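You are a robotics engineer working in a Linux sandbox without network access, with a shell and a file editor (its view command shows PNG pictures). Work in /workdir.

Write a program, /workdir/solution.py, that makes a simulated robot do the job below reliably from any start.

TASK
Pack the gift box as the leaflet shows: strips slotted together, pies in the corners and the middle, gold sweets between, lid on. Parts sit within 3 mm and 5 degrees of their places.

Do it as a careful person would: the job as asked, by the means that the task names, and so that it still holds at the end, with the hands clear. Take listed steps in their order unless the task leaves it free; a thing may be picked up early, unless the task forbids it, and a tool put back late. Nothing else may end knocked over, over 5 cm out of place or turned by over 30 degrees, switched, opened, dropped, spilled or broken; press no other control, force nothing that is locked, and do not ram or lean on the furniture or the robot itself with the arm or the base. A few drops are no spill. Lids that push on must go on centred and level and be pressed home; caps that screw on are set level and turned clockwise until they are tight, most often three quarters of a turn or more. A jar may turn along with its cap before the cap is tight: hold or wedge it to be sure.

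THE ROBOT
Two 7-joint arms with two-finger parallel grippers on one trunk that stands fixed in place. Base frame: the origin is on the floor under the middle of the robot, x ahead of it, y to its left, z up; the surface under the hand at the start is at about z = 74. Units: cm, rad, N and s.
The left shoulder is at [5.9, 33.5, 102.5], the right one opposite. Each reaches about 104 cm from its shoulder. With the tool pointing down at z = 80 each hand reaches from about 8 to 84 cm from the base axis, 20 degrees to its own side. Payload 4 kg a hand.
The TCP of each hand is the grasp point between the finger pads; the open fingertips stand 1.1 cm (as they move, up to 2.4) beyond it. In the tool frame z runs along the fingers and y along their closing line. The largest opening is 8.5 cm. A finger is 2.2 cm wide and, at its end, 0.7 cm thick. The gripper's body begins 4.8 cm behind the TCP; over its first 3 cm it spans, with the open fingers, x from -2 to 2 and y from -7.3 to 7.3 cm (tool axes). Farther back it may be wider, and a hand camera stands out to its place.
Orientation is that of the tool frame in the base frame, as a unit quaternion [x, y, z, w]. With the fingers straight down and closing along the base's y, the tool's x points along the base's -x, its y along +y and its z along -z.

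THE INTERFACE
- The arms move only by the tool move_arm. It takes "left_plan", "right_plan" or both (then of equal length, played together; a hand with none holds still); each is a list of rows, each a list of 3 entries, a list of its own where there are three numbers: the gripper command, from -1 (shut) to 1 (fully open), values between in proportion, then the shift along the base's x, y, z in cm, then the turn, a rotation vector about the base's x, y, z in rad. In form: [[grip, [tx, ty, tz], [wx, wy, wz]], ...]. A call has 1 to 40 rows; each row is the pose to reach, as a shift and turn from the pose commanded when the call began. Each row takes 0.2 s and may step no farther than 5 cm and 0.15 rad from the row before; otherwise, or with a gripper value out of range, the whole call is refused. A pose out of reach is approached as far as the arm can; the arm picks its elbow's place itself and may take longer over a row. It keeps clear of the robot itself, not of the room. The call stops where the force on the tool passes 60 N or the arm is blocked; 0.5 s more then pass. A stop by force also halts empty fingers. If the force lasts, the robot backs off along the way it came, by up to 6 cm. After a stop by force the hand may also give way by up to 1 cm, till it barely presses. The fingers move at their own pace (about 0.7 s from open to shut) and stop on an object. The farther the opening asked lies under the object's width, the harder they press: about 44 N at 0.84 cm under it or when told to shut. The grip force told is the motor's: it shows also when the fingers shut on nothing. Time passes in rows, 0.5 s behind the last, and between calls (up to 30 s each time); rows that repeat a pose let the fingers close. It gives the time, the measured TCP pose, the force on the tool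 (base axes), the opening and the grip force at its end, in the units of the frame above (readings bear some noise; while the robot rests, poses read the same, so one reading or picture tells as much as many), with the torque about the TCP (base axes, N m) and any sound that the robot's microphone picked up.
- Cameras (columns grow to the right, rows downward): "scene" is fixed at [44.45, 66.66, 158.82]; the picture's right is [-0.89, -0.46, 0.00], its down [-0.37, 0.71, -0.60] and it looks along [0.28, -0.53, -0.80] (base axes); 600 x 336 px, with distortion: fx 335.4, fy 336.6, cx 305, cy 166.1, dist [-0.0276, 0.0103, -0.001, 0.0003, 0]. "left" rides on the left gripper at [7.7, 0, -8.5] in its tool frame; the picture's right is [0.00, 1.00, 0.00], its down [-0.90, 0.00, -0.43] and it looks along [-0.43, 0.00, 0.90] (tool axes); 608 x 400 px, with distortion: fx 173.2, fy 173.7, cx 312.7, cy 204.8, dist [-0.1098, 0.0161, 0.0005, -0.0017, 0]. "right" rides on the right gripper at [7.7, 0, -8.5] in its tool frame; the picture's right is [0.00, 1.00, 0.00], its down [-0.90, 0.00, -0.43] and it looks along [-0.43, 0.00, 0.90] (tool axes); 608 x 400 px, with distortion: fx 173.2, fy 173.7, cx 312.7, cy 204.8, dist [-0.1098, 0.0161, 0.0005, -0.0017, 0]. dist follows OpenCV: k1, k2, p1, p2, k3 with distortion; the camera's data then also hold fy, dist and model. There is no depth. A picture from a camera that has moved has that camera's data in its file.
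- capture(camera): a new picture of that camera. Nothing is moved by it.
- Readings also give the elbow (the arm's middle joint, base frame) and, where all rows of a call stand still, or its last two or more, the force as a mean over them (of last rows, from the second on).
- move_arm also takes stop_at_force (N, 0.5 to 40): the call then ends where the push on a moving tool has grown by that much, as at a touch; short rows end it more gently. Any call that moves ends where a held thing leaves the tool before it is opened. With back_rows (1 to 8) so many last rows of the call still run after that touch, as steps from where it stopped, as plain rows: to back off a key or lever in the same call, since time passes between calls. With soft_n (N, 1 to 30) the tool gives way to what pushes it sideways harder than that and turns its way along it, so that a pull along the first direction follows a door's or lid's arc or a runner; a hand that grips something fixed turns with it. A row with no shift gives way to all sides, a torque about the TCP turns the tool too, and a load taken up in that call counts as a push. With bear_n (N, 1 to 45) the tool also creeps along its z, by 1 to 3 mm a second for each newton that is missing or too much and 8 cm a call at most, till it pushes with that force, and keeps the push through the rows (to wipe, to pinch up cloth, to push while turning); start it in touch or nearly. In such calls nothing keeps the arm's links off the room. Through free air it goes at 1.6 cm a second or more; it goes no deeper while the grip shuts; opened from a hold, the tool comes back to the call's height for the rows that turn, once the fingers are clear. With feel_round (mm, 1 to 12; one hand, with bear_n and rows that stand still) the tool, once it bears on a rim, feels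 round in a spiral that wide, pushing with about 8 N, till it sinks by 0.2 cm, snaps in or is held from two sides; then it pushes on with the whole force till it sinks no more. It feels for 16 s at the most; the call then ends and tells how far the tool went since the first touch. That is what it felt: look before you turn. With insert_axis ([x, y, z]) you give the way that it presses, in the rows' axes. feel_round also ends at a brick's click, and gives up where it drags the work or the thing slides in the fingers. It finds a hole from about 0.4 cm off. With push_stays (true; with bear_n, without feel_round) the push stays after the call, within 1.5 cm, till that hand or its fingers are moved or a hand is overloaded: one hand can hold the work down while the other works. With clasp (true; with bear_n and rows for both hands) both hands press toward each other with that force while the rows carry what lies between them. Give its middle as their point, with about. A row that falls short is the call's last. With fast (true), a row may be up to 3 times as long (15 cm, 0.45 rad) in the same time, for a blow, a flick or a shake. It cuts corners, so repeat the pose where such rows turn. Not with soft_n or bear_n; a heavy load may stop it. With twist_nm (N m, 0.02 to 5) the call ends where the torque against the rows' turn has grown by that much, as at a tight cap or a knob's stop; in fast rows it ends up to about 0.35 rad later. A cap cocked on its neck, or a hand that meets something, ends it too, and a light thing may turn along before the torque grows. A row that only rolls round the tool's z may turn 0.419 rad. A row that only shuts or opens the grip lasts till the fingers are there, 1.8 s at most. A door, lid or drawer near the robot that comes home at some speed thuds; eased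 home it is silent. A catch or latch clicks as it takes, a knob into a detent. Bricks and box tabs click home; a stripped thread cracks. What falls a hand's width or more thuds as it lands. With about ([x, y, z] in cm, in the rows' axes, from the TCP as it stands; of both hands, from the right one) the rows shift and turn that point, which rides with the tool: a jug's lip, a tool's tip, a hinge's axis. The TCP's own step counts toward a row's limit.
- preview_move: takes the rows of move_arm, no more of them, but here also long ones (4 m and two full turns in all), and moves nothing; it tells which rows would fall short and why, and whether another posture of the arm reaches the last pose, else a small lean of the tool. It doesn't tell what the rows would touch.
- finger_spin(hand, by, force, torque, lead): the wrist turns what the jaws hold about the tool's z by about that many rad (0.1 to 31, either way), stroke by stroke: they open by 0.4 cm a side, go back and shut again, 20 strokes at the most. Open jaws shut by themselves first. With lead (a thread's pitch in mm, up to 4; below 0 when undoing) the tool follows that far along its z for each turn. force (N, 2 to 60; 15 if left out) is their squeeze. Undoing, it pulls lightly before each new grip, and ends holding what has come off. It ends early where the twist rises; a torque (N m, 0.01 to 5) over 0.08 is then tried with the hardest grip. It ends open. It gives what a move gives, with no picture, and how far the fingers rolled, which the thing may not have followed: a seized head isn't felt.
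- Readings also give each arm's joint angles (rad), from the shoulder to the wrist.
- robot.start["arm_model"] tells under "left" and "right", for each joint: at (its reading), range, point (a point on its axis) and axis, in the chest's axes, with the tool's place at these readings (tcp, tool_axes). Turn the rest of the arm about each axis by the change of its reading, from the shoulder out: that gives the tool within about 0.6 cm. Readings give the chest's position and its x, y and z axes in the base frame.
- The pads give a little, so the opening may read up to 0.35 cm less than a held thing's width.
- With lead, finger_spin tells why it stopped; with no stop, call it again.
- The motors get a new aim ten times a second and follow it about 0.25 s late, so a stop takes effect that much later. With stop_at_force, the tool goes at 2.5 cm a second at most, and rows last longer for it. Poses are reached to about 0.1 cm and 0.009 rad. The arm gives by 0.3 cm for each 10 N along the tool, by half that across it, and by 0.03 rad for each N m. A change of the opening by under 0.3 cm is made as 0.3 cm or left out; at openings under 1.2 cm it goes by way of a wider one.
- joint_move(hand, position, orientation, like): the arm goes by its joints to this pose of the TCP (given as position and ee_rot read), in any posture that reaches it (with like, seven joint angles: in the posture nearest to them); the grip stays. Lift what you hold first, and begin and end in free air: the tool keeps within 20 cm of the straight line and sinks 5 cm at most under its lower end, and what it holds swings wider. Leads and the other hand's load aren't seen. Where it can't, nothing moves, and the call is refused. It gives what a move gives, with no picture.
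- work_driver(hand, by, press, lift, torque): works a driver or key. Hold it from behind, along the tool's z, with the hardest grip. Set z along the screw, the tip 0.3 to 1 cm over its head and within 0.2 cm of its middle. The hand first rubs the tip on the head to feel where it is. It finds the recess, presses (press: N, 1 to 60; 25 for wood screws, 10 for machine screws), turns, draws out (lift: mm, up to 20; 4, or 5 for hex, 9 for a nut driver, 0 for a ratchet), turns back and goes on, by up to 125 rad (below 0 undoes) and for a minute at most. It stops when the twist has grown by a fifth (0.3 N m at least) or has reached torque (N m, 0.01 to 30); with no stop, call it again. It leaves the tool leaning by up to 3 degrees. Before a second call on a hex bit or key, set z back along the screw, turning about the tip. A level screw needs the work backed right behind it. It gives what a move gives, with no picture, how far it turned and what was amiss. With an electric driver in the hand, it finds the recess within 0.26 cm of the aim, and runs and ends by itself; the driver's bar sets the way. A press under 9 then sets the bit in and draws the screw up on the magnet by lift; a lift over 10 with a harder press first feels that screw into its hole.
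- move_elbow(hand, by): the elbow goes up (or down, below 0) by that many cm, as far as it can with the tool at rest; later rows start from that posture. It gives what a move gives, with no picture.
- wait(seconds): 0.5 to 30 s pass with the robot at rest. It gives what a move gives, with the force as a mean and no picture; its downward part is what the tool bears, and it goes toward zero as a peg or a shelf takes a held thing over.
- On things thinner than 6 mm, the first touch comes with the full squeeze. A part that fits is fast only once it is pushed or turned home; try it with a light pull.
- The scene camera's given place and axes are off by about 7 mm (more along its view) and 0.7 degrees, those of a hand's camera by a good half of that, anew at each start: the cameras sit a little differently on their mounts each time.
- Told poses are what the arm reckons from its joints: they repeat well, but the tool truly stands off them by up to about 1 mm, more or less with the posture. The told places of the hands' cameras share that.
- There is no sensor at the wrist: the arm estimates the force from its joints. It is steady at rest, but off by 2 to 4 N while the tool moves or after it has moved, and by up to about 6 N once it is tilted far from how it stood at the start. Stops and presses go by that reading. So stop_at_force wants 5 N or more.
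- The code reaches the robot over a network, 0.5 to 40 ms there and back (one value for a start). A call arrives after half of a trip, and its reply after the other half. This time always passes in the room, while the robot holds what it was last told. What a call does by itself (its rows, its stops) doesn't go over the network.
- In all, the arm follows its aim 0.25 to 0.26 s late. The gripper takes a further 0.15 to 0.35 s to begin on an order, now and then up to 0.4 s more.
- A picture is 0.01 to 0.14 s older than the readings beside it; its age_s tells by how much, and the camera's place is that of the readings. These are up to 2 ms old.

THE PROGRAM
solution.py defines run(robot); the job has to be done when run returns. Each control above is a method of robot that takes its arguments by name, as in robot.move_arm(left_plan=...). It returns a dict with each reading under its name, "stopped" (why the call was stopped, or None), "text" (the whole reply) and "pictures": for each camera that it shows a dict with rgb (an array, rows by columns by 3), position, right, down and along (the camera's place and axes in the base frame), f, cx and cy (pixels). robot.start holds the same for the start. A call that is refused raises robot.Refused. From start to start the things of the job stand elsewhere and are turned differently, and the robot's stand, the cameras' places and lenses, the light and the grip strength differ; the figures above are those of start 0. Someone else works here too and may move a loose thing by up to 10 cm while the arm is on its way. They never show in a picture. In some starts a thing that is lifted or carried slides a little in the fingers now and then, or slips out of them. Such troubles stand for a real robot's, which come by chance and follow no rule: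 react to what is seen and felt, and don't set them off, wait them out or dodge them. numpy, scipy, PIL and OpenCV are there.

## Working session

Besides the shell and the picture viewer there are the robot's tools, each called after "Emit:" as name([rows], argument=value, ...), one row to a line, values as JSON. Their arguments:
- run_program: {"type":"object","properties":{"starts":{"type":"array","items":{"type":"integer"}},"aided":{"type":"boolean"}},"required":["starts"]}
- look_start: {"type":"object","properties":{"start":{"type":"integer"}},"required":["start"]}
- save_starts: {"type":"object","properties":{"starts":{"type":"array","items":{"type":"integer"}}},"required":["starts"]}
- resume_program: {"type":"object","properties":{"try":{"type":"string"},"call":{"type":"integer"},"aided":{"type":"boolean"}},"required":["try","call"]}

Start 0 reads:
time: 0.0
left_position: [42.56, 17.24, 105.87]
left_ee_rot: [0.001, 1.0, 0.0, 0.0]
left_wrist_force: [0.0, 0.0, 0.0]
left_wrist_torque: [0.0, 0.0, 0.0]
left_grip_width: 8.52
left_grasp_force: 0.1
left_joint angles: [-0.171, 0.304, -0.775, 1.55, 0.216, 1.377, 2.52]
left_elbow: [17.92, 35.82, 142.82]
right_position: [43.54, -14.73, 108.07]
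right_ee_rot: [0.0, 1.0, 0.0, 0.0]
right_wrist_force: [0.0, 0.0, 0.0]
right_wrist_torque: [0.0, 0.0, 0.0]
right_grip_width: 8.52
right_grasp_force: 0.0
right_joint angles: [-0.047, 0.33, -0.707, 1.431, 0.213, 1.459, 2.485]
right_elbow: [19.2, -34.3, 142.39]
chest position: [-0.01, 0.01, 102.5]
chest axes: [[1.0, 0.0, 0.0], [0.0, 1.0, 0.0], [0.0, 0.0, 1.0]]
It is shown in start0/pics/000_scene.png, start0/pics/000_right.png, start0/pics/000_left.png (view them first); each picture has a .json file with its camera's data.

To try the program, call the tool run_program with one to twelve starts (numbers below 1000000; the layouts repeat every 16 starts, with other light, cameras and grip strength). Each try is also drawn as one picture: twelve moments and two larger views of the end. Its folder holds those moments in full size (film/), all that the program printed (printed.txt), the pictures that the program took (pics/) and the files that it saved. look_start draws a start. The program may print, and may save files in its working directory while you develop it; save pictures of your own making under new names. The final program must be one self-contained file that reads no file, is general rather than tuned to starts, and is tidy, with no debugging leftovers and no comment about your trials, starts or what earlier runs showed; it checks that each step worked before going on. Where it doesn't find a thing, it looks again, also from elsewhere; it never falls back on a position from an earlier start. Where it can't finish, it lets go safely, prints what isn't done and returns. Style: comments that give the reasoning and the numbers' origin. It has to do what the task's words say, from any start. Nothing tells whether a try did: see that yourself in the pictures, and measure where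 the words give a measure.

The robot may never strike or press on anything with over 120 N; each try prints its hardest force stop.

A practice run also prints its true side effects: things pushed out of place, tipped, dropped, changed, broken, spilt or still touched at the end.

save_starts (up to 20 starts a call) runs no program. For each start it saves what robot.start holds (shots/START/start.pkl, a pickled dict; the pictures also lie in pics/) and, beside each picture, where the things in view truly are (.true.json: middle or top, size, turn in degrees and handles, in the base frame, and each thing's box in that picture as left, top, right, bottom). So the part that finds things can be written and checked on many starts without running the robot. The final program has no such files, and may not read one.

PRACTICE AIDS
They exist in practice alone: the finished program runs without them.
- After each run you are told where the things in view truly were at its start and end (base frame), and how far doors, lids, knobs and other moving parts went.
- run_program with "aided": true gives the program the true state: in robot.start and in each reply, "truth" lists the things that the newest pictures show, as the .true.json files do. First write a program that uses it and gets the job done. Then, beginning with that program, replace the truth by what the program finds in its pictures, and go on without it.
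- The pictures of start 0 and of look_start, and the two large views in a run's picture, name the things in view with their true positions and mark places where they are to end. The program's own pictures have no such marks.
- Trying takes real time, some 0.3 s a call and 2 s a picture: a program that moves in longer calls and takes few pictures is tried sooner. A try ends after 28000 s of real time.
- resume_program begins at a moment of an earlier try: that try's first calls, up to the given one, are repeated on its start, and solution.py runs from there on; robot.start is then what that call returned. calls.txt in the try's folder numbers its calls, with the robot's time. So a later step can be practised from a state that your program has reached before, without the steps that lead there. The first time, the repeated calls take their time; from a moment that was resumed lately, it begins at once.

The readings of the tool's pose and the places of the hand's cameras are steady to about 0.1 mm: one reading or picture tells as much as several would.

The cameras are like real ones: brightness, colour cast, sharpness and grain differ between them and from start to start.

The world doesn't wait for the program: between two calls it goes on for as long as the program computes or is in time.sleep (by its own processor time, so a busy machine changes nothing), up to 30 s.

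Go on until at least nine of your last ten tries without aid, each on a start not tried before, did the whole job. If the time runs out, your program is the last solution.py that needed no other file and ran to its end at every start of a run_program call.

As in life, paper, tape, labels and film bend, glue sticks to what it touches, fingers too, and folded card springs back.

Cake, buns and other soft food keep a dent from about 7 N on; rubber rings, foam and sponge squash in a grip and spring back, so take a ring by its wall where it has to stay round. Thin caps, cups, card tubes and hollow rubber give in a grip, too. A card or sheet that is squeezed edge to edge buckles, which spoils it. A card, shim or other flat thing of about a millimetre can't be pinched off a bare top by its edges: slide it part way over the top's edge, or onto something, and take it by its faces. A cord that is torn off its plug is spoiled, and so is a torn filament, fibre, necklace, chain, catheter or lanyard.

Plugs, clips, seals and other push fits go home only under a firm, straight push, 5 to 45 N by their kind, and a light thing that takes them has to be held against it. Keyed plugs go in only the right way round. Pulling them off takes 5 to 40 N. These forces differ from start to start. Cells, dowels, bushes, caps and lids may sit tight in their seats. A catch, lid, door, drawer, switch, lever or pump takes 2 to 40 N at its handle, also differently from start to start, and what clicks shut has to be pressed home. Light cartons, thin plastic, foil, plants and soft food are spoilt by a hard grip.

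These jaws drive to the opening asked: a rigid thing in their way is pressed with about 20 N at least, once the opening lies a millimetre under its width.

```bash
cd /workdir; ls -laR . | head -50; cat start0/pics/*.json | head -150; nproc; free -g; python3 -c "import numpy, scipy, cv2, PIL; print(numpy.__version__, scipy.__version__, cv2.__version__, PIL.__version__)"
```

```text
.:
total 16
drwxr-xr-x  4 agent agent 4096 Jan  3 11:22 .
drwxr-xr-x 22 root  root  4096 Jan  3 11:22 ..
drwxr-xr-x  2 agent agent 4096 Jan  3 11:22 pics
drwxr-xr-x  3 agent agent 4096 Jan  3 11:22 start0

./pics:
total 8
drwxr-xr-x 2 agent agent 4096 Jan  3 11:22 .
drwxr-xr-x 4 agent agent 4096 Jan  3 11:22 ..

./start0:
total 12
drwxr-xr-x 3 agent agent 4096 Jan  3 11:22 .
drwxr-xr-x 4 agent agent 4096 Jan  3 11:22 ..
drwxr-xr-x 2 agent agent 4096 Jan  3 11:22 pics

./start0/pics:
total 852
drwxr-xr-x 2 agent agent   4096 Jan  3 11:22 .
drwxr-xr-x 3 agent agent   4096 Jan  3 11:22 ..
-rw-r--r-- 1 agent agent    274 Jan  1  1970 000_left.json
-rw-r--r-- 1 agent agent 269034 Jan  1  1970 000_left.png
-rw-r--r-- 1 agent agent    270 Jan  1  1970 000_right.json
-rw-r--r-- 1 agent agent 302163 Jan  1  1970 000_right.png
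-rw-r--r-- 1 agent agent    274 Jan  1  1970 000_scene.json
-rw-r--r-- 1 agent agent 275125 Jan  1  1970 000_scene.png
{"position": [34.74, 17.34, 114.25], "right": [0.0015, 1.0, -0.0001], "down": [0.9026, -0.0013, 0.4305], "along": [0.4305, -0.0007, -0.9026], "f": 173.2, "cx": 312.7, "cy": 204.8, "fy": 173.7, "dist": [-0.1098, 0.0161, 0.0005, -0.0017, 0], "model": "radial", "age_s": 0.024}{"position": [35.78, -14.76, 116.53], "right": [-0.0007, 1.0, -0.0009], "down": [0.9028, 0.001, 0.43], "along": [0.43, -0.0005, -0.9028], "f": 173.2, "cx": 312.7, "cy": 204.8, "fy": 173.7, "dist": [-0.1098, 0.0161, 0.0005, -0.0017, 0], "model": "radial", "age_s": 0.039}{"position": [44.45, 66.66, 158.82], "right": [-0.8854, -0.4649, 0.0], "down": [-0.3719, 0.7082, -0.6002], "along": [0.279, -0.5314, -0.7999], "f": 335.4, "cx": 305.0, "cy": 166.1, "fy": 336.6, "dist": [-0.0276, 0.0103, -0.001, 0.0003, 0], "model": "radial", "age_s": 0.042}2
               total        used        free      shared  buff/cache   available
Mem:               3           0           3           0           0           3
Swap:              0           0           0
2.3.5 1.16.1 4.12.0 12.3.0
```

View /workdir/start0/pics/000_scene.png

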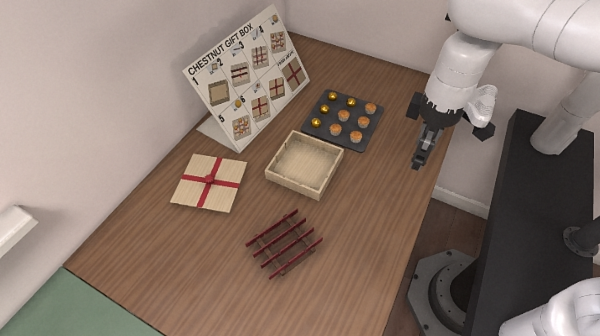

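View /workdir/start0/pics/000_right.png

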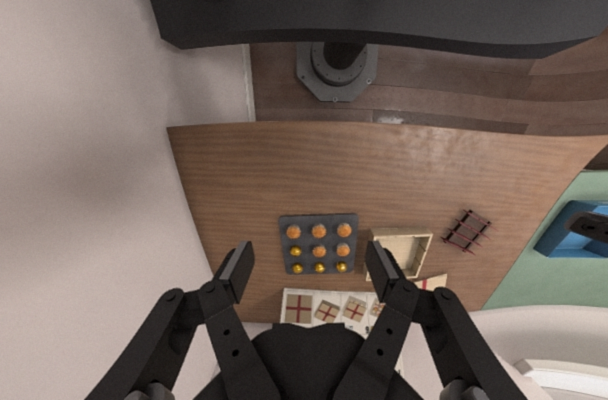

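View /workdir/start0/pics/000_left.png

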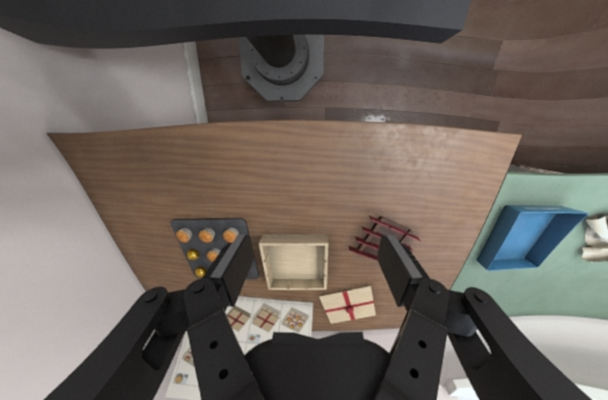

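Emit:
save_starts(starts=[0,1,2,3,4,5,6,7,8,9,10,11,12,13,14,15])

```text
shots/0: start.pkl, 
shots/1: start.pkl, pics/000_scene.true.json, pics/000_right.true.json, pics/000_left.true.json
shots/2: start.pkl, pics/000_scene.true.json, pics/000_right.true.json, pics/000_left.true.json
shots/3: start.pkl, pics/000_scene.true.json, pics/000_right.true.json, pics/000_left.true.json
shots/4: start.pkl, pics/000_scene.true.json, pics/000_right.true.json, pics/000_left.true.json
shots/5: start.pkl, pics/000_scene.true.json, pics/000_right.true.json, pics/000_left.true.json
shots/6: start.pkl, pics/000_scene.true.json, pics/000_right.true.json, pics/000_left.true.json
shots/7: start.pkl, pics/000_scene.true.json, pics/000_right.true.json, pics/000_left.true.json
shots/8: start.pkl, pics/000_scene.true.json, pics/000_right.true.json, pics/000_left.true.json
shots/9: start.pkl, pics/000_scene.true.json, pics/000_right.true.json, pics/000_left.true.json
shots/10: start.pkl, pics/000_scene.true.json, pics/000_right.true.json, pics/000_left.true.json
shots/11: start.pkl, pics/000_scene.true.json, pics/000_right.true.json, pics/000_left.true.json
shots/12: start.pkl, pics/000_scene.true.json, pics/000_right.true.json, pics/000_left.true.json
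shots/13: start.pkl, pics/000_scene.true.json, pics/000_right.true.json, pics/000_left.true.json
shots/14: start.pkl, 
shots/15: start.pkl, 
```

Emit:
look_start(start=0)

```text
time: 0.0
left_position: [42.56, 17.24, 105.87]
left_ee_rot: [0.001, 1.0, 0.0, 0.0]
left_wrist_force: [0.0, 0.0, 0.0]
left_wrist_torque: [0.0, 0.0, 0.0]
left_grip_width: 8.52
left_grasp_force: 0.1
left_joint angles: [-0.171, 0.304, -0.775, 1.55, 0.216, 1.377, 2.52]
left_elbow: [17.92, 35.82, 142.82]
right_position: [43.54, -14.73, 108.07]
right_ee_rot: [0.0, 1.0, 0.0, 0.0]
right_wrist_force: [0.0, 0.0, 0.0]
right_wrist_torque: [0.0, 0.0, 0.0]
right_grip_width: 8.52
right_grasp_force: 0.0
right_joint angles: [-0.047, 0.33, -0.707, 1.431, 0.213, 1.459, 2.485]
right_elbow: [19.2, -34.3, 142.39]
chest position: [-0.01, 0.01, 102.5]
chest axes: [[1.0, 0.0, 0.0], [0.0, 1.0, 0.0], [0.0, 0.0, 1.0]]
pictures: runs/002_start0/pics/000_scene.png, runs/002_start0/pics/000_right.png, runs/002_start0/pics/000_left.png
```

```bash
cd /workdir; find . -type f | head -80; cat shots/1/pics/000_scene.true.json; echo; cat shots/1/pics/000_left.true.json
```

```text
./shots/3/start.pkl
./shots/3/pics/000_scene.png
./shots/3/pics/000_left.json
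./shots/3/pics/000_left.png
./shots/3/pics/000_scene.json
./shots/3/pics/000_scene.true.json
./shots/3/pics/000_right.true.json
./shots/3/pics/000_right.png
./shots/3/pics/000_left.true.json
./shots/3/pics/000_right.json
./shots/8/start.pkl
./shots/8/pics/000_scene.png
./shots/8/pics/000_left.json
./shots/8/pics/000_left.png
./shots/8/pics/000_scene.json
./shots/8/pics/000_scene.true.json
./shots/8/pics/000_right.true.json
./shots/8/pics/000_right.png
./shots/8/pics/000_left.true.json
./shots/8/pics/000_right.json
./shots/5/start.pkl
./shots/5/pics/000_scene.png
./shots/5/pics/000_left.json
./shots/5/pics/000_left.png
./shots/5/pics/000_scene.json
./shots/5/pics/000_scene.true.json
./shots/5/pics/000_right.true.json
./shots/5/pics/000_right.png
./shots/5/pics/000_left.true.json
./shots/5/pics/000_right.json
./shots/9/start.pkl
./shots/9/pics/000_scene.png
./shots/9/pics/000_left.json
./shots/9/pics/000_left.png
./shots/9/pics/000_scene.json
./shots/9/pics/000_scene.true.json
./shots/9/pics/000_right.true.json
./shots/9/pics/000_right.png
./shots/9/pics/000_left.true.json
./shots/9/pics/000_right.json
./shots/2/start.pkl
./shots/2/pics/000_scene.png
./shots/2/pics/000_left.json
./shots/2/pics/000_left.png
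./shots/2/pics/000_scene.json
./shots/2/pics/000_scene.true.json
./shots/2/pics/000_right.true.json
./shots/2/pics/000_right.png
./shots/2/pics/000_left.true.json
./shots/2/pics/000_right.json
./shots/11/start.pkl
./shots/11/pics/000_scene.png
./shots/11/pics/000_left.json
./shots/11/pics/000_left.png
./shots/11/pics/000_scene.json
./shots/11/pics/000_scene.true.json
./shots/11/pics/000_right.true.json
./shots/11/pics/000_right.png
./shots/11/pics/000_left.true.json
./shots/11/pics/000_right.json
./shots/13/start.pkl
./shots/13/pics/000_scene.png
./shots/13/pics/000_left.json
./shots/13/pics/000_left.png
./shots/13/pics/000_scene.json
./shots/13/pics/000_scene.true.json
./shots/13/pics/000_right.true.json
./shots/13/pics/000_right.png
./shots/13/pics/000_left.true.json
./shots/13/pics/000_right.json
./shots/6/start.pkl
./shots/6/pics/000_scene.png
./shots/6/pics/000_left.json
./shots/6/pics/000_left.png
./shots/6/pics/000_scene.json
./shots/6/pics/000_scene.true.json
./shots/6/pics/000_right.true.json
./shots/6/pics/000_right.png
./shots/6/pics/000_left.true.json
./shots/6/pics/000_right.json
{"time_s": 0.0, "things": [{"name": "wooden gift box", "centre": [59.3, -2.4, 76.1], "size": [18.0, 18.0, 4.2], "yaw": -93.0, "tilt": 0, "foot_top_z": [74.0, 78.2], "box": [255, 156, 331, 217]}, {"name": "slotted card strip", "centre": [50.3, 20.2, 75.7], "size": [17.1, 0.3, 2.2], "yaw": -99.0, "tilt": 0, "foot_top_z": [74.6, 76.8], "box": [288, 224, 317, 276]}, {"name": "slotted card strip", "centre": [53.8, 19.6, 75.7], "size": [17.1, 0.3, 2.2], "yaw": -99.0, "tilt": 0, "foot_top_z": [74.6, 76.8], "box": [276, 220, 304, 272]}, {"name": "slotted card strip", "centre": [57.4, 19.1, 75.7], "size": [17.1, 0.3, 2.2], "yaw": -99.0, "tilt": 180, "foot_top_z": [74.6, 76.8], "box": [263, 216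, 293, 267]}, {"name": "slotted card strip", "centre": [61.0, 18.5, 75.7], "size": [17.1, 0.3, 2.2], "yaw": -99.0, "tilt": 180, "foot_top_z": [74.6, 76.8], "box": [251, 213, 282, 262]}, {"name": "little pie", "centre": [53.3, -24.4, 76.2], "size": [4.0, 4.0, 2.7], "yaw": -84.0, "tilt": 0, "foot_top_z": [74.8, 77.5], "box": [324, 140, 336, 151]}, {"name": "foil wrapped sweet", "centre": [61.9, -38.0, 76.1], "size": [3.5, 3.5, 2.6], "yaw": -47.0, "tilt": 0, "foot_top_z": [74.8, 77.4], "box": [310, 115, 320, 124]}, {"name": "little pie", "centre": [54.0, -31.6, 76.2], "size": [4.0, 4.0, 2.7], "yaw": -10.0, "tilt": 0, "foot_top_z": [74.8, 77.5], "box": [327, 128, 337, 139]}, {"name": "foil wrapped sweet", "centre": [67.6, -23.0, 76.1], "size": [3.5, 3.5, 2.6], "yaw": 27.0, "tilt": 0, "foot_top_z": [74.8, 77.4], "box": [283, 137, 293, 147]}, {"name": "little pie", "centre": [54.7, -38.7, 76.2], "size": [4.0, 4.0, 2.7], "yaw": 64.0, "tilt": 0, "foot_top_z": [74.8, 77.5], "box": [329, 116, 340, 127]}, {"name": "foil wrapped sweet", "centre": [68.3, -30.1, 76.1], "size": [3.5, 3.5, 2.6], "yaw": 101.0, "tilt": 0, "foot_top_z": [74.8, 77.4], "box": [288, 124, 297, 134]}, {"name": "little pie", "centre": [60.5, -23.7, 76.2], "size": [4.0, 4.0, 2.7], "yaw": 138.0, "tilt": 0, "foot_top_z": [74.8, 77.5], "box": [303, 138, 314, 149]}, {"name": "foil wrapped sweet", "centre": [69.1, -37.3, 76.1], "size": [3.5, 3.5, 2.6], "yaw": 175.0, "tilt": 0, "foot_top_z": [74.8, 77.4], "box": [291, 114, 300, 123]}, {"name": "little pie", "centre": [61.2, -30.9, 76.2], "size": [4.0, 4.0, 2.7], "yaw": -148.0, "tilt": 0, "foot_top_z": [74.8, 77.5], "box": [307, 126, 317, 136]}, {"name": "gift box lid", "centre": [78.0, 23.9, 75.5], "size": [18.0, 18.0, 3.1], "yaw": -120.0, "tilt": 0, "foot_top_z": [74.0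, 77.1], "box": [156, 206, 249, 280]}, {"name": "slate board", "centre": [61.2, -30.9, 74.4], "size": [23.0, 23.0, 0.8], "yaw": -84.0, "tilt": 0, "foot_top_z": [74.0, 74.8], "box": [274, 114, 347, 159]}]}
{"time_s": 0.0, "things": [{"name": "wooden gift box", "centre": [59.3, -2.4, 76.1], "size": [18.0, 18.0, 4.2], "yaw": -93.0, "tilt": 0, "foot_top_z": [74.0, 78.2], "box": [251, 220, 337, 291]}, {"name": "slotted card strip", "centre": [50.3, 20.2, 75.7], "size": [17.1, 0.3, 2.2], "yaw": -99.0, "tilt": 0, "foot_top_z": [74.6, 76.8], "box": [356, 217, 429, 234]}, {"name": "slotted card strip", "centre": [53.8, 19.6, 75.7], "size": [17.1, 0.3, 2.2], "yaw": -99.0, "tilt": 0, "foot_top_z": [74.6, 76.8], "box": [352, 230, 422, 247]}, {"name": "slotted card strip", "centre": [57.4, 19.1, 75.7], "size": [17.1, 0.3, 2.2], "yaw": -99.0, "tilt": 180, "foot_top_z": [74.6, 76.8], "box": [349, 242, 416, 258]}, {"name": "slotted card strip", "centre": [61.0, 18.5, 75.7], "size": [17.1, 0.3, 2.2], "yaw": -99.0, "tilt": 180, "foot_top_z": [74.6, 76.8], "box": [344, 255, 371, 264]}, {"name": "little pie", "centre": [53.3, -24.4, 76.2], "size": [4.0, 4.0, 2.7], "yaw": -84.0, "tilt": 0, "foot_top_z": [74.8, 77.5], "box": [191, 228, 210, 246]}, {"name": "foil wrapped sweet", "centre": [61.9, -38.0, 76.1], "size": [3.5, 3.5, 2.6], "yaw": -47.0, "tilt": 0, "foot_top_z": [74.8, 77.4], "box": [157, 255, 173, 268]}, {"name": "little pie", "centre": [54.0, -31.6, 76.2], "size": [4.0, 4.0, 2.7], "yaw": -10.0, "tilt": 0, "foot_top_z": [74.8, 77.5], "box": [165, 230, 184, 247]}, {"name": "foil wrapped sweet", "centre": [67.6, -23.0, 76.1], "size": [3.5, 3.5, 2.6], "yaw": 27.0, "tilt": 0, "foot_top_z": [74.8, 77.4]}, {"name": "little pie", "centre": [54.7, -38.7, 76.2], "size": [4.0, 4.0, 2.7], "yaw":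 64.0, "tilt": 0, "foot_top_z": [74.8, 77.5], "box": [142, 232, 161, 248]}, {"name": "foil wrapped sweet", "centre": [68.3, -30.1, 76.1], "size": [3.5, 3.5, 2.6], "yaw": 101.0, "tilt": 0, "foot_top_z": [74.8, 77.4]}, {"name": "little pie", "centre": [60.5, -23.7, 76.2], "size": [4.0, 4.0, 2.7], "yaw": 138.0, "tilt": 0, "foot_top_z": [74.8, 77.5], "box": [203, 251, 218, 267]}, {"name": "foil wrapped sweet", "centre": [69.1, -37.3, 76.1], "size": [3.5, 3.5, 2.6], "yaw": 175.0, "tilt": 0, "foot_top_z": [74.8, 77.4]}, {"name": "little pie", "centre": [61.2, -30.9, 76.2], "size": [4.0, 4.0, 2.7], "yaw": -148.0, "tilt": 0, "foot_top_z": [74.8, 77.5], "box": [178, 253, 196, 269]}, {"name": "gift box lid", "centre": [78.0, 23.9, 75.5], "size": [18.0, 18.0, 3.1], "yaw": -120.0, "tilt": 0, "foot_top_z": [74.0, 77.1], "box": [343, 276, 387, 319]}, {"name": "slate board", "centre": [61.2, -30.9, 74.4], "size": [23.0, 23.0, 0.8], "yaw": -84.0, "tilt": 0, "foot_top_z": [74.0, 74.8], "box": [135, 215, 227, 281]}]}
```

View /workdir/runs/002_start0/pics/000_scene.png

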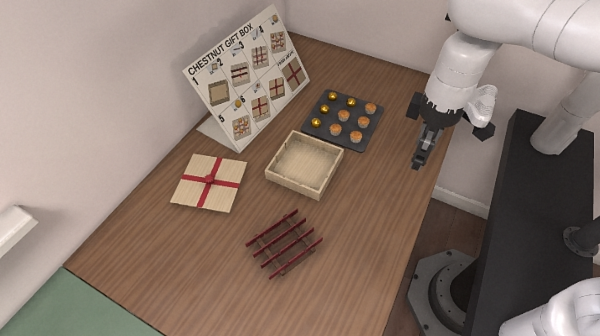

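```bash
cd /workdir; ls shots/0 shots/0/pics shots/14/pics; python3 -c "
import pickle, numpy as np, cv2, json
ims=[]
for s in range(16):
    d=pickle.load(open(f'shots/{s}/start.pkl','rb'))
    im=d['pictures']['scene']['rgb'].copy()
    cv2.putText(im,str(s),(5,25),0,0.8,(255,0,0),2)
    ims.append(im)
    print(s, im.shape, d['pictures']['left']['rgb'].shape, d['left_position'], d['right_position'], d['pictures']['scene']['position'], d['pictures']['scene']['f'], d['pictures']['left']['f'])
print(d.keys()); print(d['pictures']['left'].keys()); print(d['arm_model']); print({k:v for k,v in d.items() if k not in ('pictures','arm_model')})
for k in range(2):
    M=np.vstack([np.hstack(ims[8*k+2*i:8*k+2*i+2]) for i in range(4)])
    cv2.imwrite(f'/tmp/m{k}.png',M[...,::-1])
for s in range(1,14):
    t=json.load(open(f'shots/{s}/pics/000_scene.true.json'))
    print(s)
    for x in t['things']:
        if 'pie' in x['name'] or 'sweet' in x['name']: continue
        print('   ',x['name'],x['centre'],x['size'],x['yaw'],x['tilt'],x['foot_top_z'])
    print('   ',set((x['name'],tuple(x['size'])) for x in t['things'] if 'pie' in x['name'] or 'sweet' in x['name']))
"
```

```text
shots/0:
pics
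start.pkl

shots/0/pics:
000_left.json
000_left.png
000_right.json
000_right.png
000_scene.json
000_scene.png

shots/14/pics:
000_left.json
000_left.png
000_right.json
000_right.png
000_scene.json
000_scene.png
0 (336, 600, 3) (400, 608, 3) [42.56, 17.24, 105.87] [43.54, -14.73, 108.07] [ 44.45  66.66 158.82] 335.4 173.2
1 (336, 600, 3) (400, 608, 3) [37.58, 1.73, 98.8] [49.83, -38.09, 101.89] [ 29.89  92.67 168.51] 440.0 173.2
2 (336, 600, 3) (400, 608, 3) [44.75, 10.51, 104.82] [46.75, -27.76, 106.13] [ 17.07  20.81 209.09] 440.0 173.2
3 (336, 600, 3) (400, 608, 3) [43.77, 14.09, 108.88] [47.98, -25.57, 103.58] [ 15.09  56.95 146.88] 395.8 173.2
4 (336, 600, 3) (400, 608, 3) [52.33, 14.6, 101.69] [47.04, -27.11, 100.33] [  7.69 132.65 189.3 ] 440.0 173.2
5 (336, 600, 3) (400, 608, 3) [51.36, 17.6, 103.26] [48.46, -24.67, 99.17] [  2.91  69.36 119.08] 440.0 173.2
6 (336, 600, 3) (400, 608, 3) [47.6, 26.24, 100.56] [50.8, -19.38, 101.92] [ 39.64  33.3  177.89] 349.2 173.2
7 (336, 600, 3) (400, 608, 3) [50.68, 19.6, 102.77] [47.24, -26.87, 108.3] [ 38.5   77.37 137.57] 412.7 173.2
8 (336, 600, 3) (400, 608, 3) [53.17, 11.1, 100.24] [48.49, -24.57, 100.33] [ 26.    -0.85 175.12] 440.0 173.2
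9 (336, 600, 3) (400, 608, 3) [49.03, 23.42, 99.26] [45.04, -9.36, 103.84] [ -1.14 108.95 154.73] 440.0 173.2
10 (336, 600, 3) (400, 608, 3) [53.68, 8.38, 101.31] [48.02, -25.44, 104.74] [ 37.42  90.87 190.3 ] 440.0 173.2
11 (336, 600, 3) (400, 608, 3) [45.63, 5.78, 99.82] [44.38, -31.35, 107.59] [ 35.7   12.07 177.72] 331.3 173.2
12 (336, 600, 3) (400, 608, 3) [48.72, 24.1, 105.81] [50.44, -20.05, 104.85] [ 28.09  52.27 210.57] 440.0 173.2
13 (336, 600, 3) (400, 608, 3) [49.17, 23.22, 102.41] [43.8, -13.95, 106.1] [  9.85 104.38 158.11] 440.0 173.2
14 (336, 600, 3) (400, 608, 3) [44.21, 12.61, 107.76] [48.09, -25.31, 105.89] [ 30.83  70.7  143.14] 391.4 173.2
15 (336, 600, 3) (400, 608, 3) [50.55, 19.92, 100.34] [43.09, -16.01, 107.94] [ 17.81  81.07 140.47] 409.9 173.2
dict_keys(['stopped', 'text', 'time', 'left_position', 'left_ee_rot', 'left_wrist_force', 'left_wrist_torque', 'left_grip_width', 'left_grasp_force', 'left_joint angles', 'left_elbow', 'right_position', 'right_ee_rot', 'right_wrist_force', 'right_wrist_torque', 'right_grip_width', 'right_grasp_force', 'right_joint angles', 'right_elbow', 'chest position', 'chest axes', 'pictures', 'arm_model'])
dict_keys(['position', 'right', 'down', 'along', 'f', 'cx', 'cy', 'fy', 'dist', 'model', 'age_s', 'rgb'])
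{'left': {'at': [-0.22689, 0.53564, -0.83113, 1.46328, 0.4002, 1.3186, 2.50699], 'range': [[-3.05433, 3.05433], [-2.19911, 2.19911], [-3.05433, 3.05433], [0.03491, 2.53073], [-3.05433, 3.05433], [-2.04204, 2.04204], [-3.05433, 3.05433]], 'point': [[6.0, 33.0, -12.84], [5.88, 33.52, 0.0], [16.2, 36.56, 18.09], [26.37, 38.46, 36.42], [42.33, 26.0, 31.46], [50.58, 19.91, 28.81], [50.57, 19.9, 12.07]], 'axis': [[0.0, 0.0, -1.0], [-0.2249, 0.9744, 0.0], [0.4974, 0.1148, 0.8599], [0.4674, 0.7996, -0.3771], [0.7801, -0.5737, -0.2497], [0.5925, 0.8056, 0.0002], [0.0, 0.0002, -1.0]], 'slides': [False, False, False, False, False, False, False], 'tcp': [50.57, 19.9, -2.14], 'tool_axes': [[-1.0, -0.0005, 0.0], [-0.0005, 1.0, 0.0002], [0.0, 0.0002, -1.0]]}, 'right': {'at': [-0.08133, 0.30247, -0.69761, 1.46625, 0.19391, 1.44269, 2.52392], 'range': [[-3.05433, 3.05433], [-2.19911, 2.19911], [-3.05433, 3.05433], [0.03491, 2.53073], [-3.05433, 3.05433], [-2.04204, 2.04204], [-3.05433, 3.05433]], 'point': [[6.0, -33.0, -12.84], [5.96, -33.54, 0.0], [12.15, -34.68, 20.08], [18.04, -34.67, 40.29], [34.54, -22.16, 37.75], [43.09, -16.06, 36.4], [43.08, -16.04, 19.66]], 'axis': [[0.0, 0.0, 1.0], [0.0812, 0.9967, 0.0], [-0.2968, 0.0242, -0.9546], [-0.5489, 0.8137, 0.1913], [-0.8081, -0.5751, 0.1274], [-0.5798, 0.8147, 0.0001], [-0.0002, -0.0003, 1.0]], 'slides': [False, False, False, False, False, False, False], 'tcp': [43.08, -16.03, 5.45], 'tool_axes': [[-1.0, -0.0008, -0.0002], [-0.0008, 1.0, 0.0003], [0.0002, 0.0003, -1.0]]}}
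{'stopped': None, 'text': 'time: 0.0\nleft_position: [50.55, 19.92, 100.34]\nleft_ee_rot: [0.0, 1.0, 0.0, 0.0]\nleft_wrist_force: [0.0, 0.0, 0.0]\nleft_wrist_torque: [0.0, 0.0, 0.0]\nleft_grip_width: 8.53\nleft_grasp_force: 0.0\nleft_joint angles: [-0.227, 0.536, -0.831, 1.463, 0.4, 1.318, 2.506]\nleft_elbow: [26.41, 38.5, 138.92]\nright_position: [43.09, -16.01, 107.94]\nright_ee_rot: [-0.001, 1.0, 0.0, 0.0]\nright_wrist_force: [0.0, 0.0, 0.0]\nright_wrist_torque: [0.0, 0.0, 0.0]\nright_grip_width: 8.53\nright_grasp_force: 0.1\nright_joint angles: [-0.082, 0.302, -0.698, 1.466, 0.194, 1.443, 2.524]\nright_elbow: [18.1, -34.7, 142.8]\nchest position: [-0.01, 0.0, 102.47]\nchest axes: [[1.0, 0.0003, 0.0], [-0.0003, 1.0, 0.0], [0.0, 0.0, 1.0]]', 'time': 0.0, 'left_position': [50.55, 19.92, 100.34], 'left_ee_rot': [0.0, 1.0, 0.0, 0.0], 'left_wrist_force': [0.0, 0.0, 0.0], 'left_wrist_torque': [0.0, 0.0, 0.0], 'left_grip_width': 8.53, 'left_grasp_force': 0.0, 'left_joint angles': [-0.227, 0.536, -0.831, 1.463, 0.4, 1.318, 2.506], 'left_elbow': [26.41, 38.5, 138.92], 'right_position': [43.09, -16.01, 107.94], 'right_ee_rot': [-0.001, 1.0, 0.0, 0.0], 'right_wrist_force': [0.0, 0.0, 0.0], 'right_wrist_torque': [0.0, 0.0, 0.0], 'right_grip_width': 8.53, 'right_grasp_force': 0.1, 'right_joint angles': [-0.082, 0.302, -0.698, 1.466, 0.194, 1.443, 2.524], 'right_elbow': [18.1, -34.7, 142.8], 'chest position': [-0.01, 0.0, 102.47], 'chest axes': [[1.0, 0.0003, 0.0], [-0.0003, 1.0, 0.0], [0.0, 0.0, 1.0]]}
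1
    wooden gift box [59.3, -2.4, 76.1] [18.0, 18.0, 4.2] -93.0 0 [74.0, 78.2]
    slotted card strip [50.3, 20.2, 75.7] [17.1, 0.3, 2.2] -99.0 0 [74.6, 76.8]
    slotted card strip [53.8, 19.6, 75.7] [17.1, 0.3, 2.2] -99.0 0 [74.6, 76.8]
    slotted card strip [57.4, 19.1, 75.7] [17.1, 0.3, 2.2] -99.0 180 [74.6, 76.8]
    slotted card strip [61.0, 18.5, 75.7] [17.1, 0.3, 2.2] -99.0 180 [74.6, 76.8]
    gift box lid [78.0, 23.9, 75.5] [18.0, 18.0, 3.1] -120.0 0 [74.0, 77.1]
    slate board [61.2, -30.9, 74.4] [23.0, 23.0, 0.8] -84.0 0 [74.0, 74.8]
    {('little pie', (4.0, 4.0, 2.7)), ('foil wrapped sweet', (3.5, 3.5, 2.6))}
2
    wooden gift box [58.6, 1.3, 76.1] [18.0, 18.0, 4.2] -113.0 0 [74.0, 78.2]
    slotted card strip [49.3, 31.5, 75.7] [17.1, 0.3, 2.2] -119.0 0 [74.6, 76.8]
    slotted card strip [52.4, 29.8, 75.7] [17.1, 0.3, 2.2] -119.0 0 [74.6, 76.8]
    slotted card strip [55.6, 28.0, 75.7] [17.1, 0.3, 2.2] -119.0 180 [74.6, 76.8]
    slotted card strip [58.7, 26.3, 75.7] [17.1, 0.3, 2.2] -119.0 180 [74.6, 76.8]
    gift box lid [80.0, 30.0, 75.5] [18.0, 18.0, 3.1] 72.0 0 [74.0, 77.1]
    slate board [63.8, -25.0, 74.4] [23.0, 23.0, 0.8] -86.0 0 [74.0, 74.8]
    {('little pie', (4.0, 4.0, 2.7)), ('foil wrapped sweet', (3.5, 3.5, 2.6))}
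3
    wooden gift box [66.5, 8.4, 76.1] [18.0, 18.0, 4.2] -89.0 0 [74.0, 78.2]
    slotted card strip [53.0, 31.6, 75.7] [17.1, 0.3, 2.2] -86.0 0 [74.6, 76.8]
    slotted card strip [56.6, 31.8, 75.7] [17.1, 0.3, 2.2] -86.0 0 [74.6, 76.8]
    slotted card strip [60.2, 32.1, 75.7] [17.1, 0.3, 2.2] -86.0 180 [74.6, 76.8]
    slotted card strip [63.8, 32.3, 75.7] [17.1, 0.3, 2.2] -86.0 180 [74.6, 76.8]
    gift box lid [87.8, 26.5, 75.5] [18.0, 18.0, 3.1] -99.0 0 [74.0, 77.1]
    slate board [66.4, -22.2, 74.4] [23.0, 23.0, 0.8] -96.0 0 [74.0, 74.8]
    {('little pie', (4.0, 4.0, 2.7)), ('foil wrapped sweet', (3.5, 3.5, 2.6))}
4
    wooden gift box [69.4, 7.6, 76.1] [18.0, 18.0, 4.2] -108.0 0 [74.0, 78.2]
    slotted card strip [59.4, 30.2, 75.7] [17.1, 0.3, 2.2] -75.0 0 [74.6, 76.8]
    slotted card strip [62.8, 31.1, 75.7] [17.1, 0.3, 2.2] -75.0 0 [74.6, 76.8]
    slotted card strip [66.3, 32.1, 75.7] [17.1, 0.3, 2.2] -75.0 180 [74.6, 76.8]
    slotted card strip [69.8, 33.0, 75.7] [17.1, 0.3, 2.2] -75.0 180 [74.6, 76.8]
    gift box lid [93.7, 33.5, 75.5] [18.0, 18.0, 3.1] 165.0 0 [74.0, 77.1]
    slate board [63.9, -21.8, 74.4] [23.0, 23.0, 0.8] -77.0 0 [74.0, 74.8]
    {('little pie', (4.0, 4.0, 2.7)), ('foil wrapped sweet', (3.5, 3.5, 2.6))}
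5
    wooden gift box [64.7, 6.3, 76.1] [18.0, 18.0, 4.2] -102.0 0 [74.0, 78.2]
    slotted card strip [55.3, 28.6, 75.7] [17.1, 0.3, 2.2] -96.0 0 [74.6, 76.8]
    slotted card strip [58.9, 28.2, 75.7] [17.1, 0.3, 2.2] -96.0 0 [74.6, 76.8]
    slotted card strip [62.4, 27.8, 75.7] [17.1, 0.3, 2.2] -96.0 180 [74.6, 76.8]
    slotted card strip [66.0, 27.4, 75.7] [17.1, 0.3, 2.2] -96.0 180 [74.6, 76.8]
    gift box lid [84.2, 32.1, 75.5] [18.0, 18.0, 3.1] -86.0 0 [74.0, 77.1]
    slate board [63.8, -22.3, 74.4] [23.0, 23.0, 0.8] -82.0 0 [74.0, 74.8]
    {('little pie', (4.0, 4.0, 2.7)), ('foil wrapped sweet', (3.5, 3.5, 2.6))}
6
    wooden gift box [66.0, 16.2, 76.1] [18.0, 18.0, 4.2] -91.0 0 [74.0, 78.2]
    slotted card strip [50.2, 33.9, 75.7] [17.1, 0.3, 2.2] -71.0 0 [74.6, 76.8]
    slotted card strip [53.7, 35.1, 75.7] [17.1, 0.3, 2.2] -71.0 0 [74.6, 76.8]
    slotted card strip [57.1, 36.2, 75.7] [17.1, 0.3, 2.2] -71.0 180 [74.6, 76.8]
    slotted card strip [60.5, 37.4, 75.7] [17.1, 0.3, 2.2] -71.0 180 [74.6, 76.8]
    gift box lid [77.4, 43.4, 75.5] [18.0, 18.0, 3.1] -116.0 0 [74.0, 77.1]
    strip rest [55.4, 35.7, 74.7] [11.0, 13.2, 1.4] -71.0 0 [74.0, 75.4]
    {('little pie', (4.0, 4.0, 2.7)), ('foil wrapped sweet', (3.5, 3.5, 2.6))}
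7
    wooden gift box [75.3, 5.2, 76.1] [18.0, 18.0, 4.2] -98.0 0 [74.0, 78.2]
    slotted card strip [67.7, 32.0, 75.7] [17.1, 0.3, 2.2] -90.0 0 [74.6, 76.8]
    slotted card strip [71.3, 32.0, 75.7] [17.1, 0.3, 2.2] -90.0 0 [74.6, 76.8]
    slotted card strip [74.9, 32.0, 75.7] [17.1, 0.3, 2.2] -90.0 180 [74.6, 76.8]
    slotted card strip [78.5, 32.0, 75.7] [17.1, 0.3, 2.2] -90.0 180 [74.6, 76.8]
    gift box lid [102.7, 24.4, 75.5] [18.0, 18.0, 3.1] -128.0 0 [74.0, 77.1]
    strip rest [73.1, 32.0, 74.7] [11.0, 13.2, 1.4] -90.0 0 [74.0, 75.4]
    {('little pie', (4.0, 4.0, 2.7)), ('foil wrapped sweet', (3.5, 3.5, 2.6))}
8
    wooden gift box [57.3, 5.0, 76.1] [18.0, 18.0, 4.2] -97.0 0 [74.0, 78.2]
    slotted card strip [46.8, 29.4, 75.7] [17.1, 0.3, 2.2] -80.0 0 [74.6, 76.8]
    slotted card strip [50.4, 30.0, 75.7] [17.1, 0.3, 2.2] -80.0 0 [74.6, 76.8]
    slotted card strip [53.9, 30.7, 75.7] [17.1, 0.3, 2.2] -80.0 180 [74.6, 76.8]
    slotted card strip [57.4, 31.3, 75.7] [17.1, 0.3, 2.2] -80.0 180 [74.6, 76.8]
    gift box lid [80.1, 29.9, 75.5] [18.0, 18.0, 3.1] -90.0 0 [74.0, 77.1]
    slate board [59.8, -24.7, 74.4] [23.0, 23.0, 0.8] -62.0 0 [74.0, 74.8]
    {('little pie', (4.0, 4.0, 2.7)), ('foil wrapped sweet', (3.5, 3.5, 2.6))}
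9
    wooden gift box [59.1, 19.6, 76.1] [18.0, 18.0, 4.2] -96.0 0 [74.0, 78.2]
    slotted card strip [45.5, 41.1, 75.7] [17.1, 0.3, 2.2] -67.0 0 [74.6, 76.8]
    slotted card strip [48.8, 42.5, 75.7] [17.1, 0.3, 2.2] -67.0 0 [74.6, 76.8]
    slotted card strip [52.1, 43.9, 75.7] [17.1, 0.3, 2.2] -67.0 180 [74.6, 76.8]
    slotted card strip [55.4, 45.4, 75.7] [17.1, 0.3, 2.2] -67.0 180 [74.6, 76.8]
    gift box lid [71.5, 45.0, 75.5] [18.0, 18.0, 3.1] -96.0 0 [74.0, 77.1]
    slate board [51.8, -11.5, 74.4] [23.0, 23.0, 0.8] -48.0 0 [74.0, 74.8]
    {('little pie', (4.0, 4.0, 2.7)), ('foil wrapped sweet', (3.5, 3.5, 2.6))}
10
    wooden gift box [69.6, 2.3, 76.1] [18.0, 18.0, 4.2] -106.0 0 [74.0, 78.2]
    slotted card strip [56.5, 24.3, 75.7] [17.1, 0.3, 2.2] -85.0 0 [74.6, 76.8]
    slotted card strip [60.1, 24.6, 75.7] [17.1, 0.3, 2.2] -85.0 0 [74.6, 76.8]
    slotted card strip [63.7, 24.9, 75.7] [17.1, 0.3, 2.2] -85.0 180 [74.6, 76.8]
    slotted card strip [67.2, 25.2, 75.7] [17.1, 0.3, 2.2] -85.0 180 [74.6, 76.8]
    gift box lid [87.8, 39.5, 75.5] [18.0, 18.0, 3.1] 101.0 0 [74.0, 77.1]
    strip rest [61.9, 24.8, 74.7] [11.0, 13.2, 1.4] -85.0 0 [74.0, 75.4]
    {('little pie', (4.0, 4.0, 2.7)), ('foil wrapped sweet', (3.5, 3.5, 2.6))}
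11
    wooden gift box [64.8, -3.2, 76.1] [18.0, 18.0, 4.2] -71.0 0 [74.0, 78.2]
    slotted card strip [57.3, 22.2, 75.7] [17.1, 0.3, 2.2] -89.0 0 [74.6, 76.8]
    slotted card strip [60.9, 22.2, 75.7] [17.1, 0.3, 2.2] -89.0 0 [74.6, 76.8]
    slotted card strip [64.5, 22.3, 75.7] [17.1, 0.3, 2.2] -89.0 180 [74.6, 76.8]
    slotted card strip [68.1, 22.4, 75.7] [17.1, 0.3, 2.2] -89.0 180 [74.6, 76.8]
    gift box lid [82.5, 26.1, 75.5] [18.0, 18.0, 3.1] -83.0 0 [74.0, 77.1]
    strip rest [62.7, 22.3, 74.7] [11.0, 13.2, 1.4] -89.0 0 [74.0, 75.4]
    {('little pie', (4.0, 4.0, 2.7)), ('foil wrapped sweet', (3.5, 3.5, 2.6))}
12
    wooden gift box [76.6, 13.0, 76.1] [18.0, 18.0, 4.2] -87.0 0 [74.0, 78.2]
    slotted card strip [52.7, 34.2, 75.7] [17.1, 0.3, 2.2] -78.0 0 [74.6, 76.8]
    slotted card strip [56.2, 35.0, 75.7] [17.1, 0.3, 2.2] -78.0 0 [74.6, 76.8]
    slotted card strip [59.7, 35.7, 75.7] [17.1, 0.3, 2.2] -78.0 180 [74.6, 76.8]
    slotted card strip [63.2, 36.5, 75.7] [17.1, 0.3, 2.2] -78.0 180 [74.6, 76.8]
    gift box lid [82.8, 42.3, 75.5] [18.0, 18.0, 3.1] -119.0 0 [74.0, 77.1]
    slate board [62.1, -14.2, 74.4] [23.0, 23.0, 0.8] -98.0 0 [74.0, 74.8]
    {('little pie', (4.0, 4.0, 2.7)), ('foil wrapped sweet', (3.5, 3.5, 2.6))}
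13
    wooden gift box [65.8, 13.5, 76.1] [18.0, 18.0, 4.2] -88.0 0 [74.0, 78.2]
    slotted card strip [55.8, 37.3, 75.7] [17.1, 0.3, 2.2] -92.0 0 [74.6, 76.8]
    slotted card strip [59.4, 37.2, 75.7] [17.1, 0.3, 2.2] -92.0 0 [74.6, 76.8]
    slotted card strip [63.0, 37.0, 75.7] [17.1, 0.3, 2.2] -92.0 180 [74.6, 76.8]
    slotted card strip [66.6, 36.9, 75.7] [17.1, 0.3, 2.2] -92.0 180 [74.6, 76.8]
    gift box lid [87.2, 39.4, 75.5] [18.0, 18.0, 3.1] -168.0 0 [74.0, 77.1]
    strip rest [61.2, 37.1, 74.7] [11.0, 13.2, 1.4] -92.0 0 [74.0, 75.4]
    {('little pie', (4.0, 4.0, 2.7)), ('foil wrapped sweet', (3.5, 3.5, 2.6))}
```

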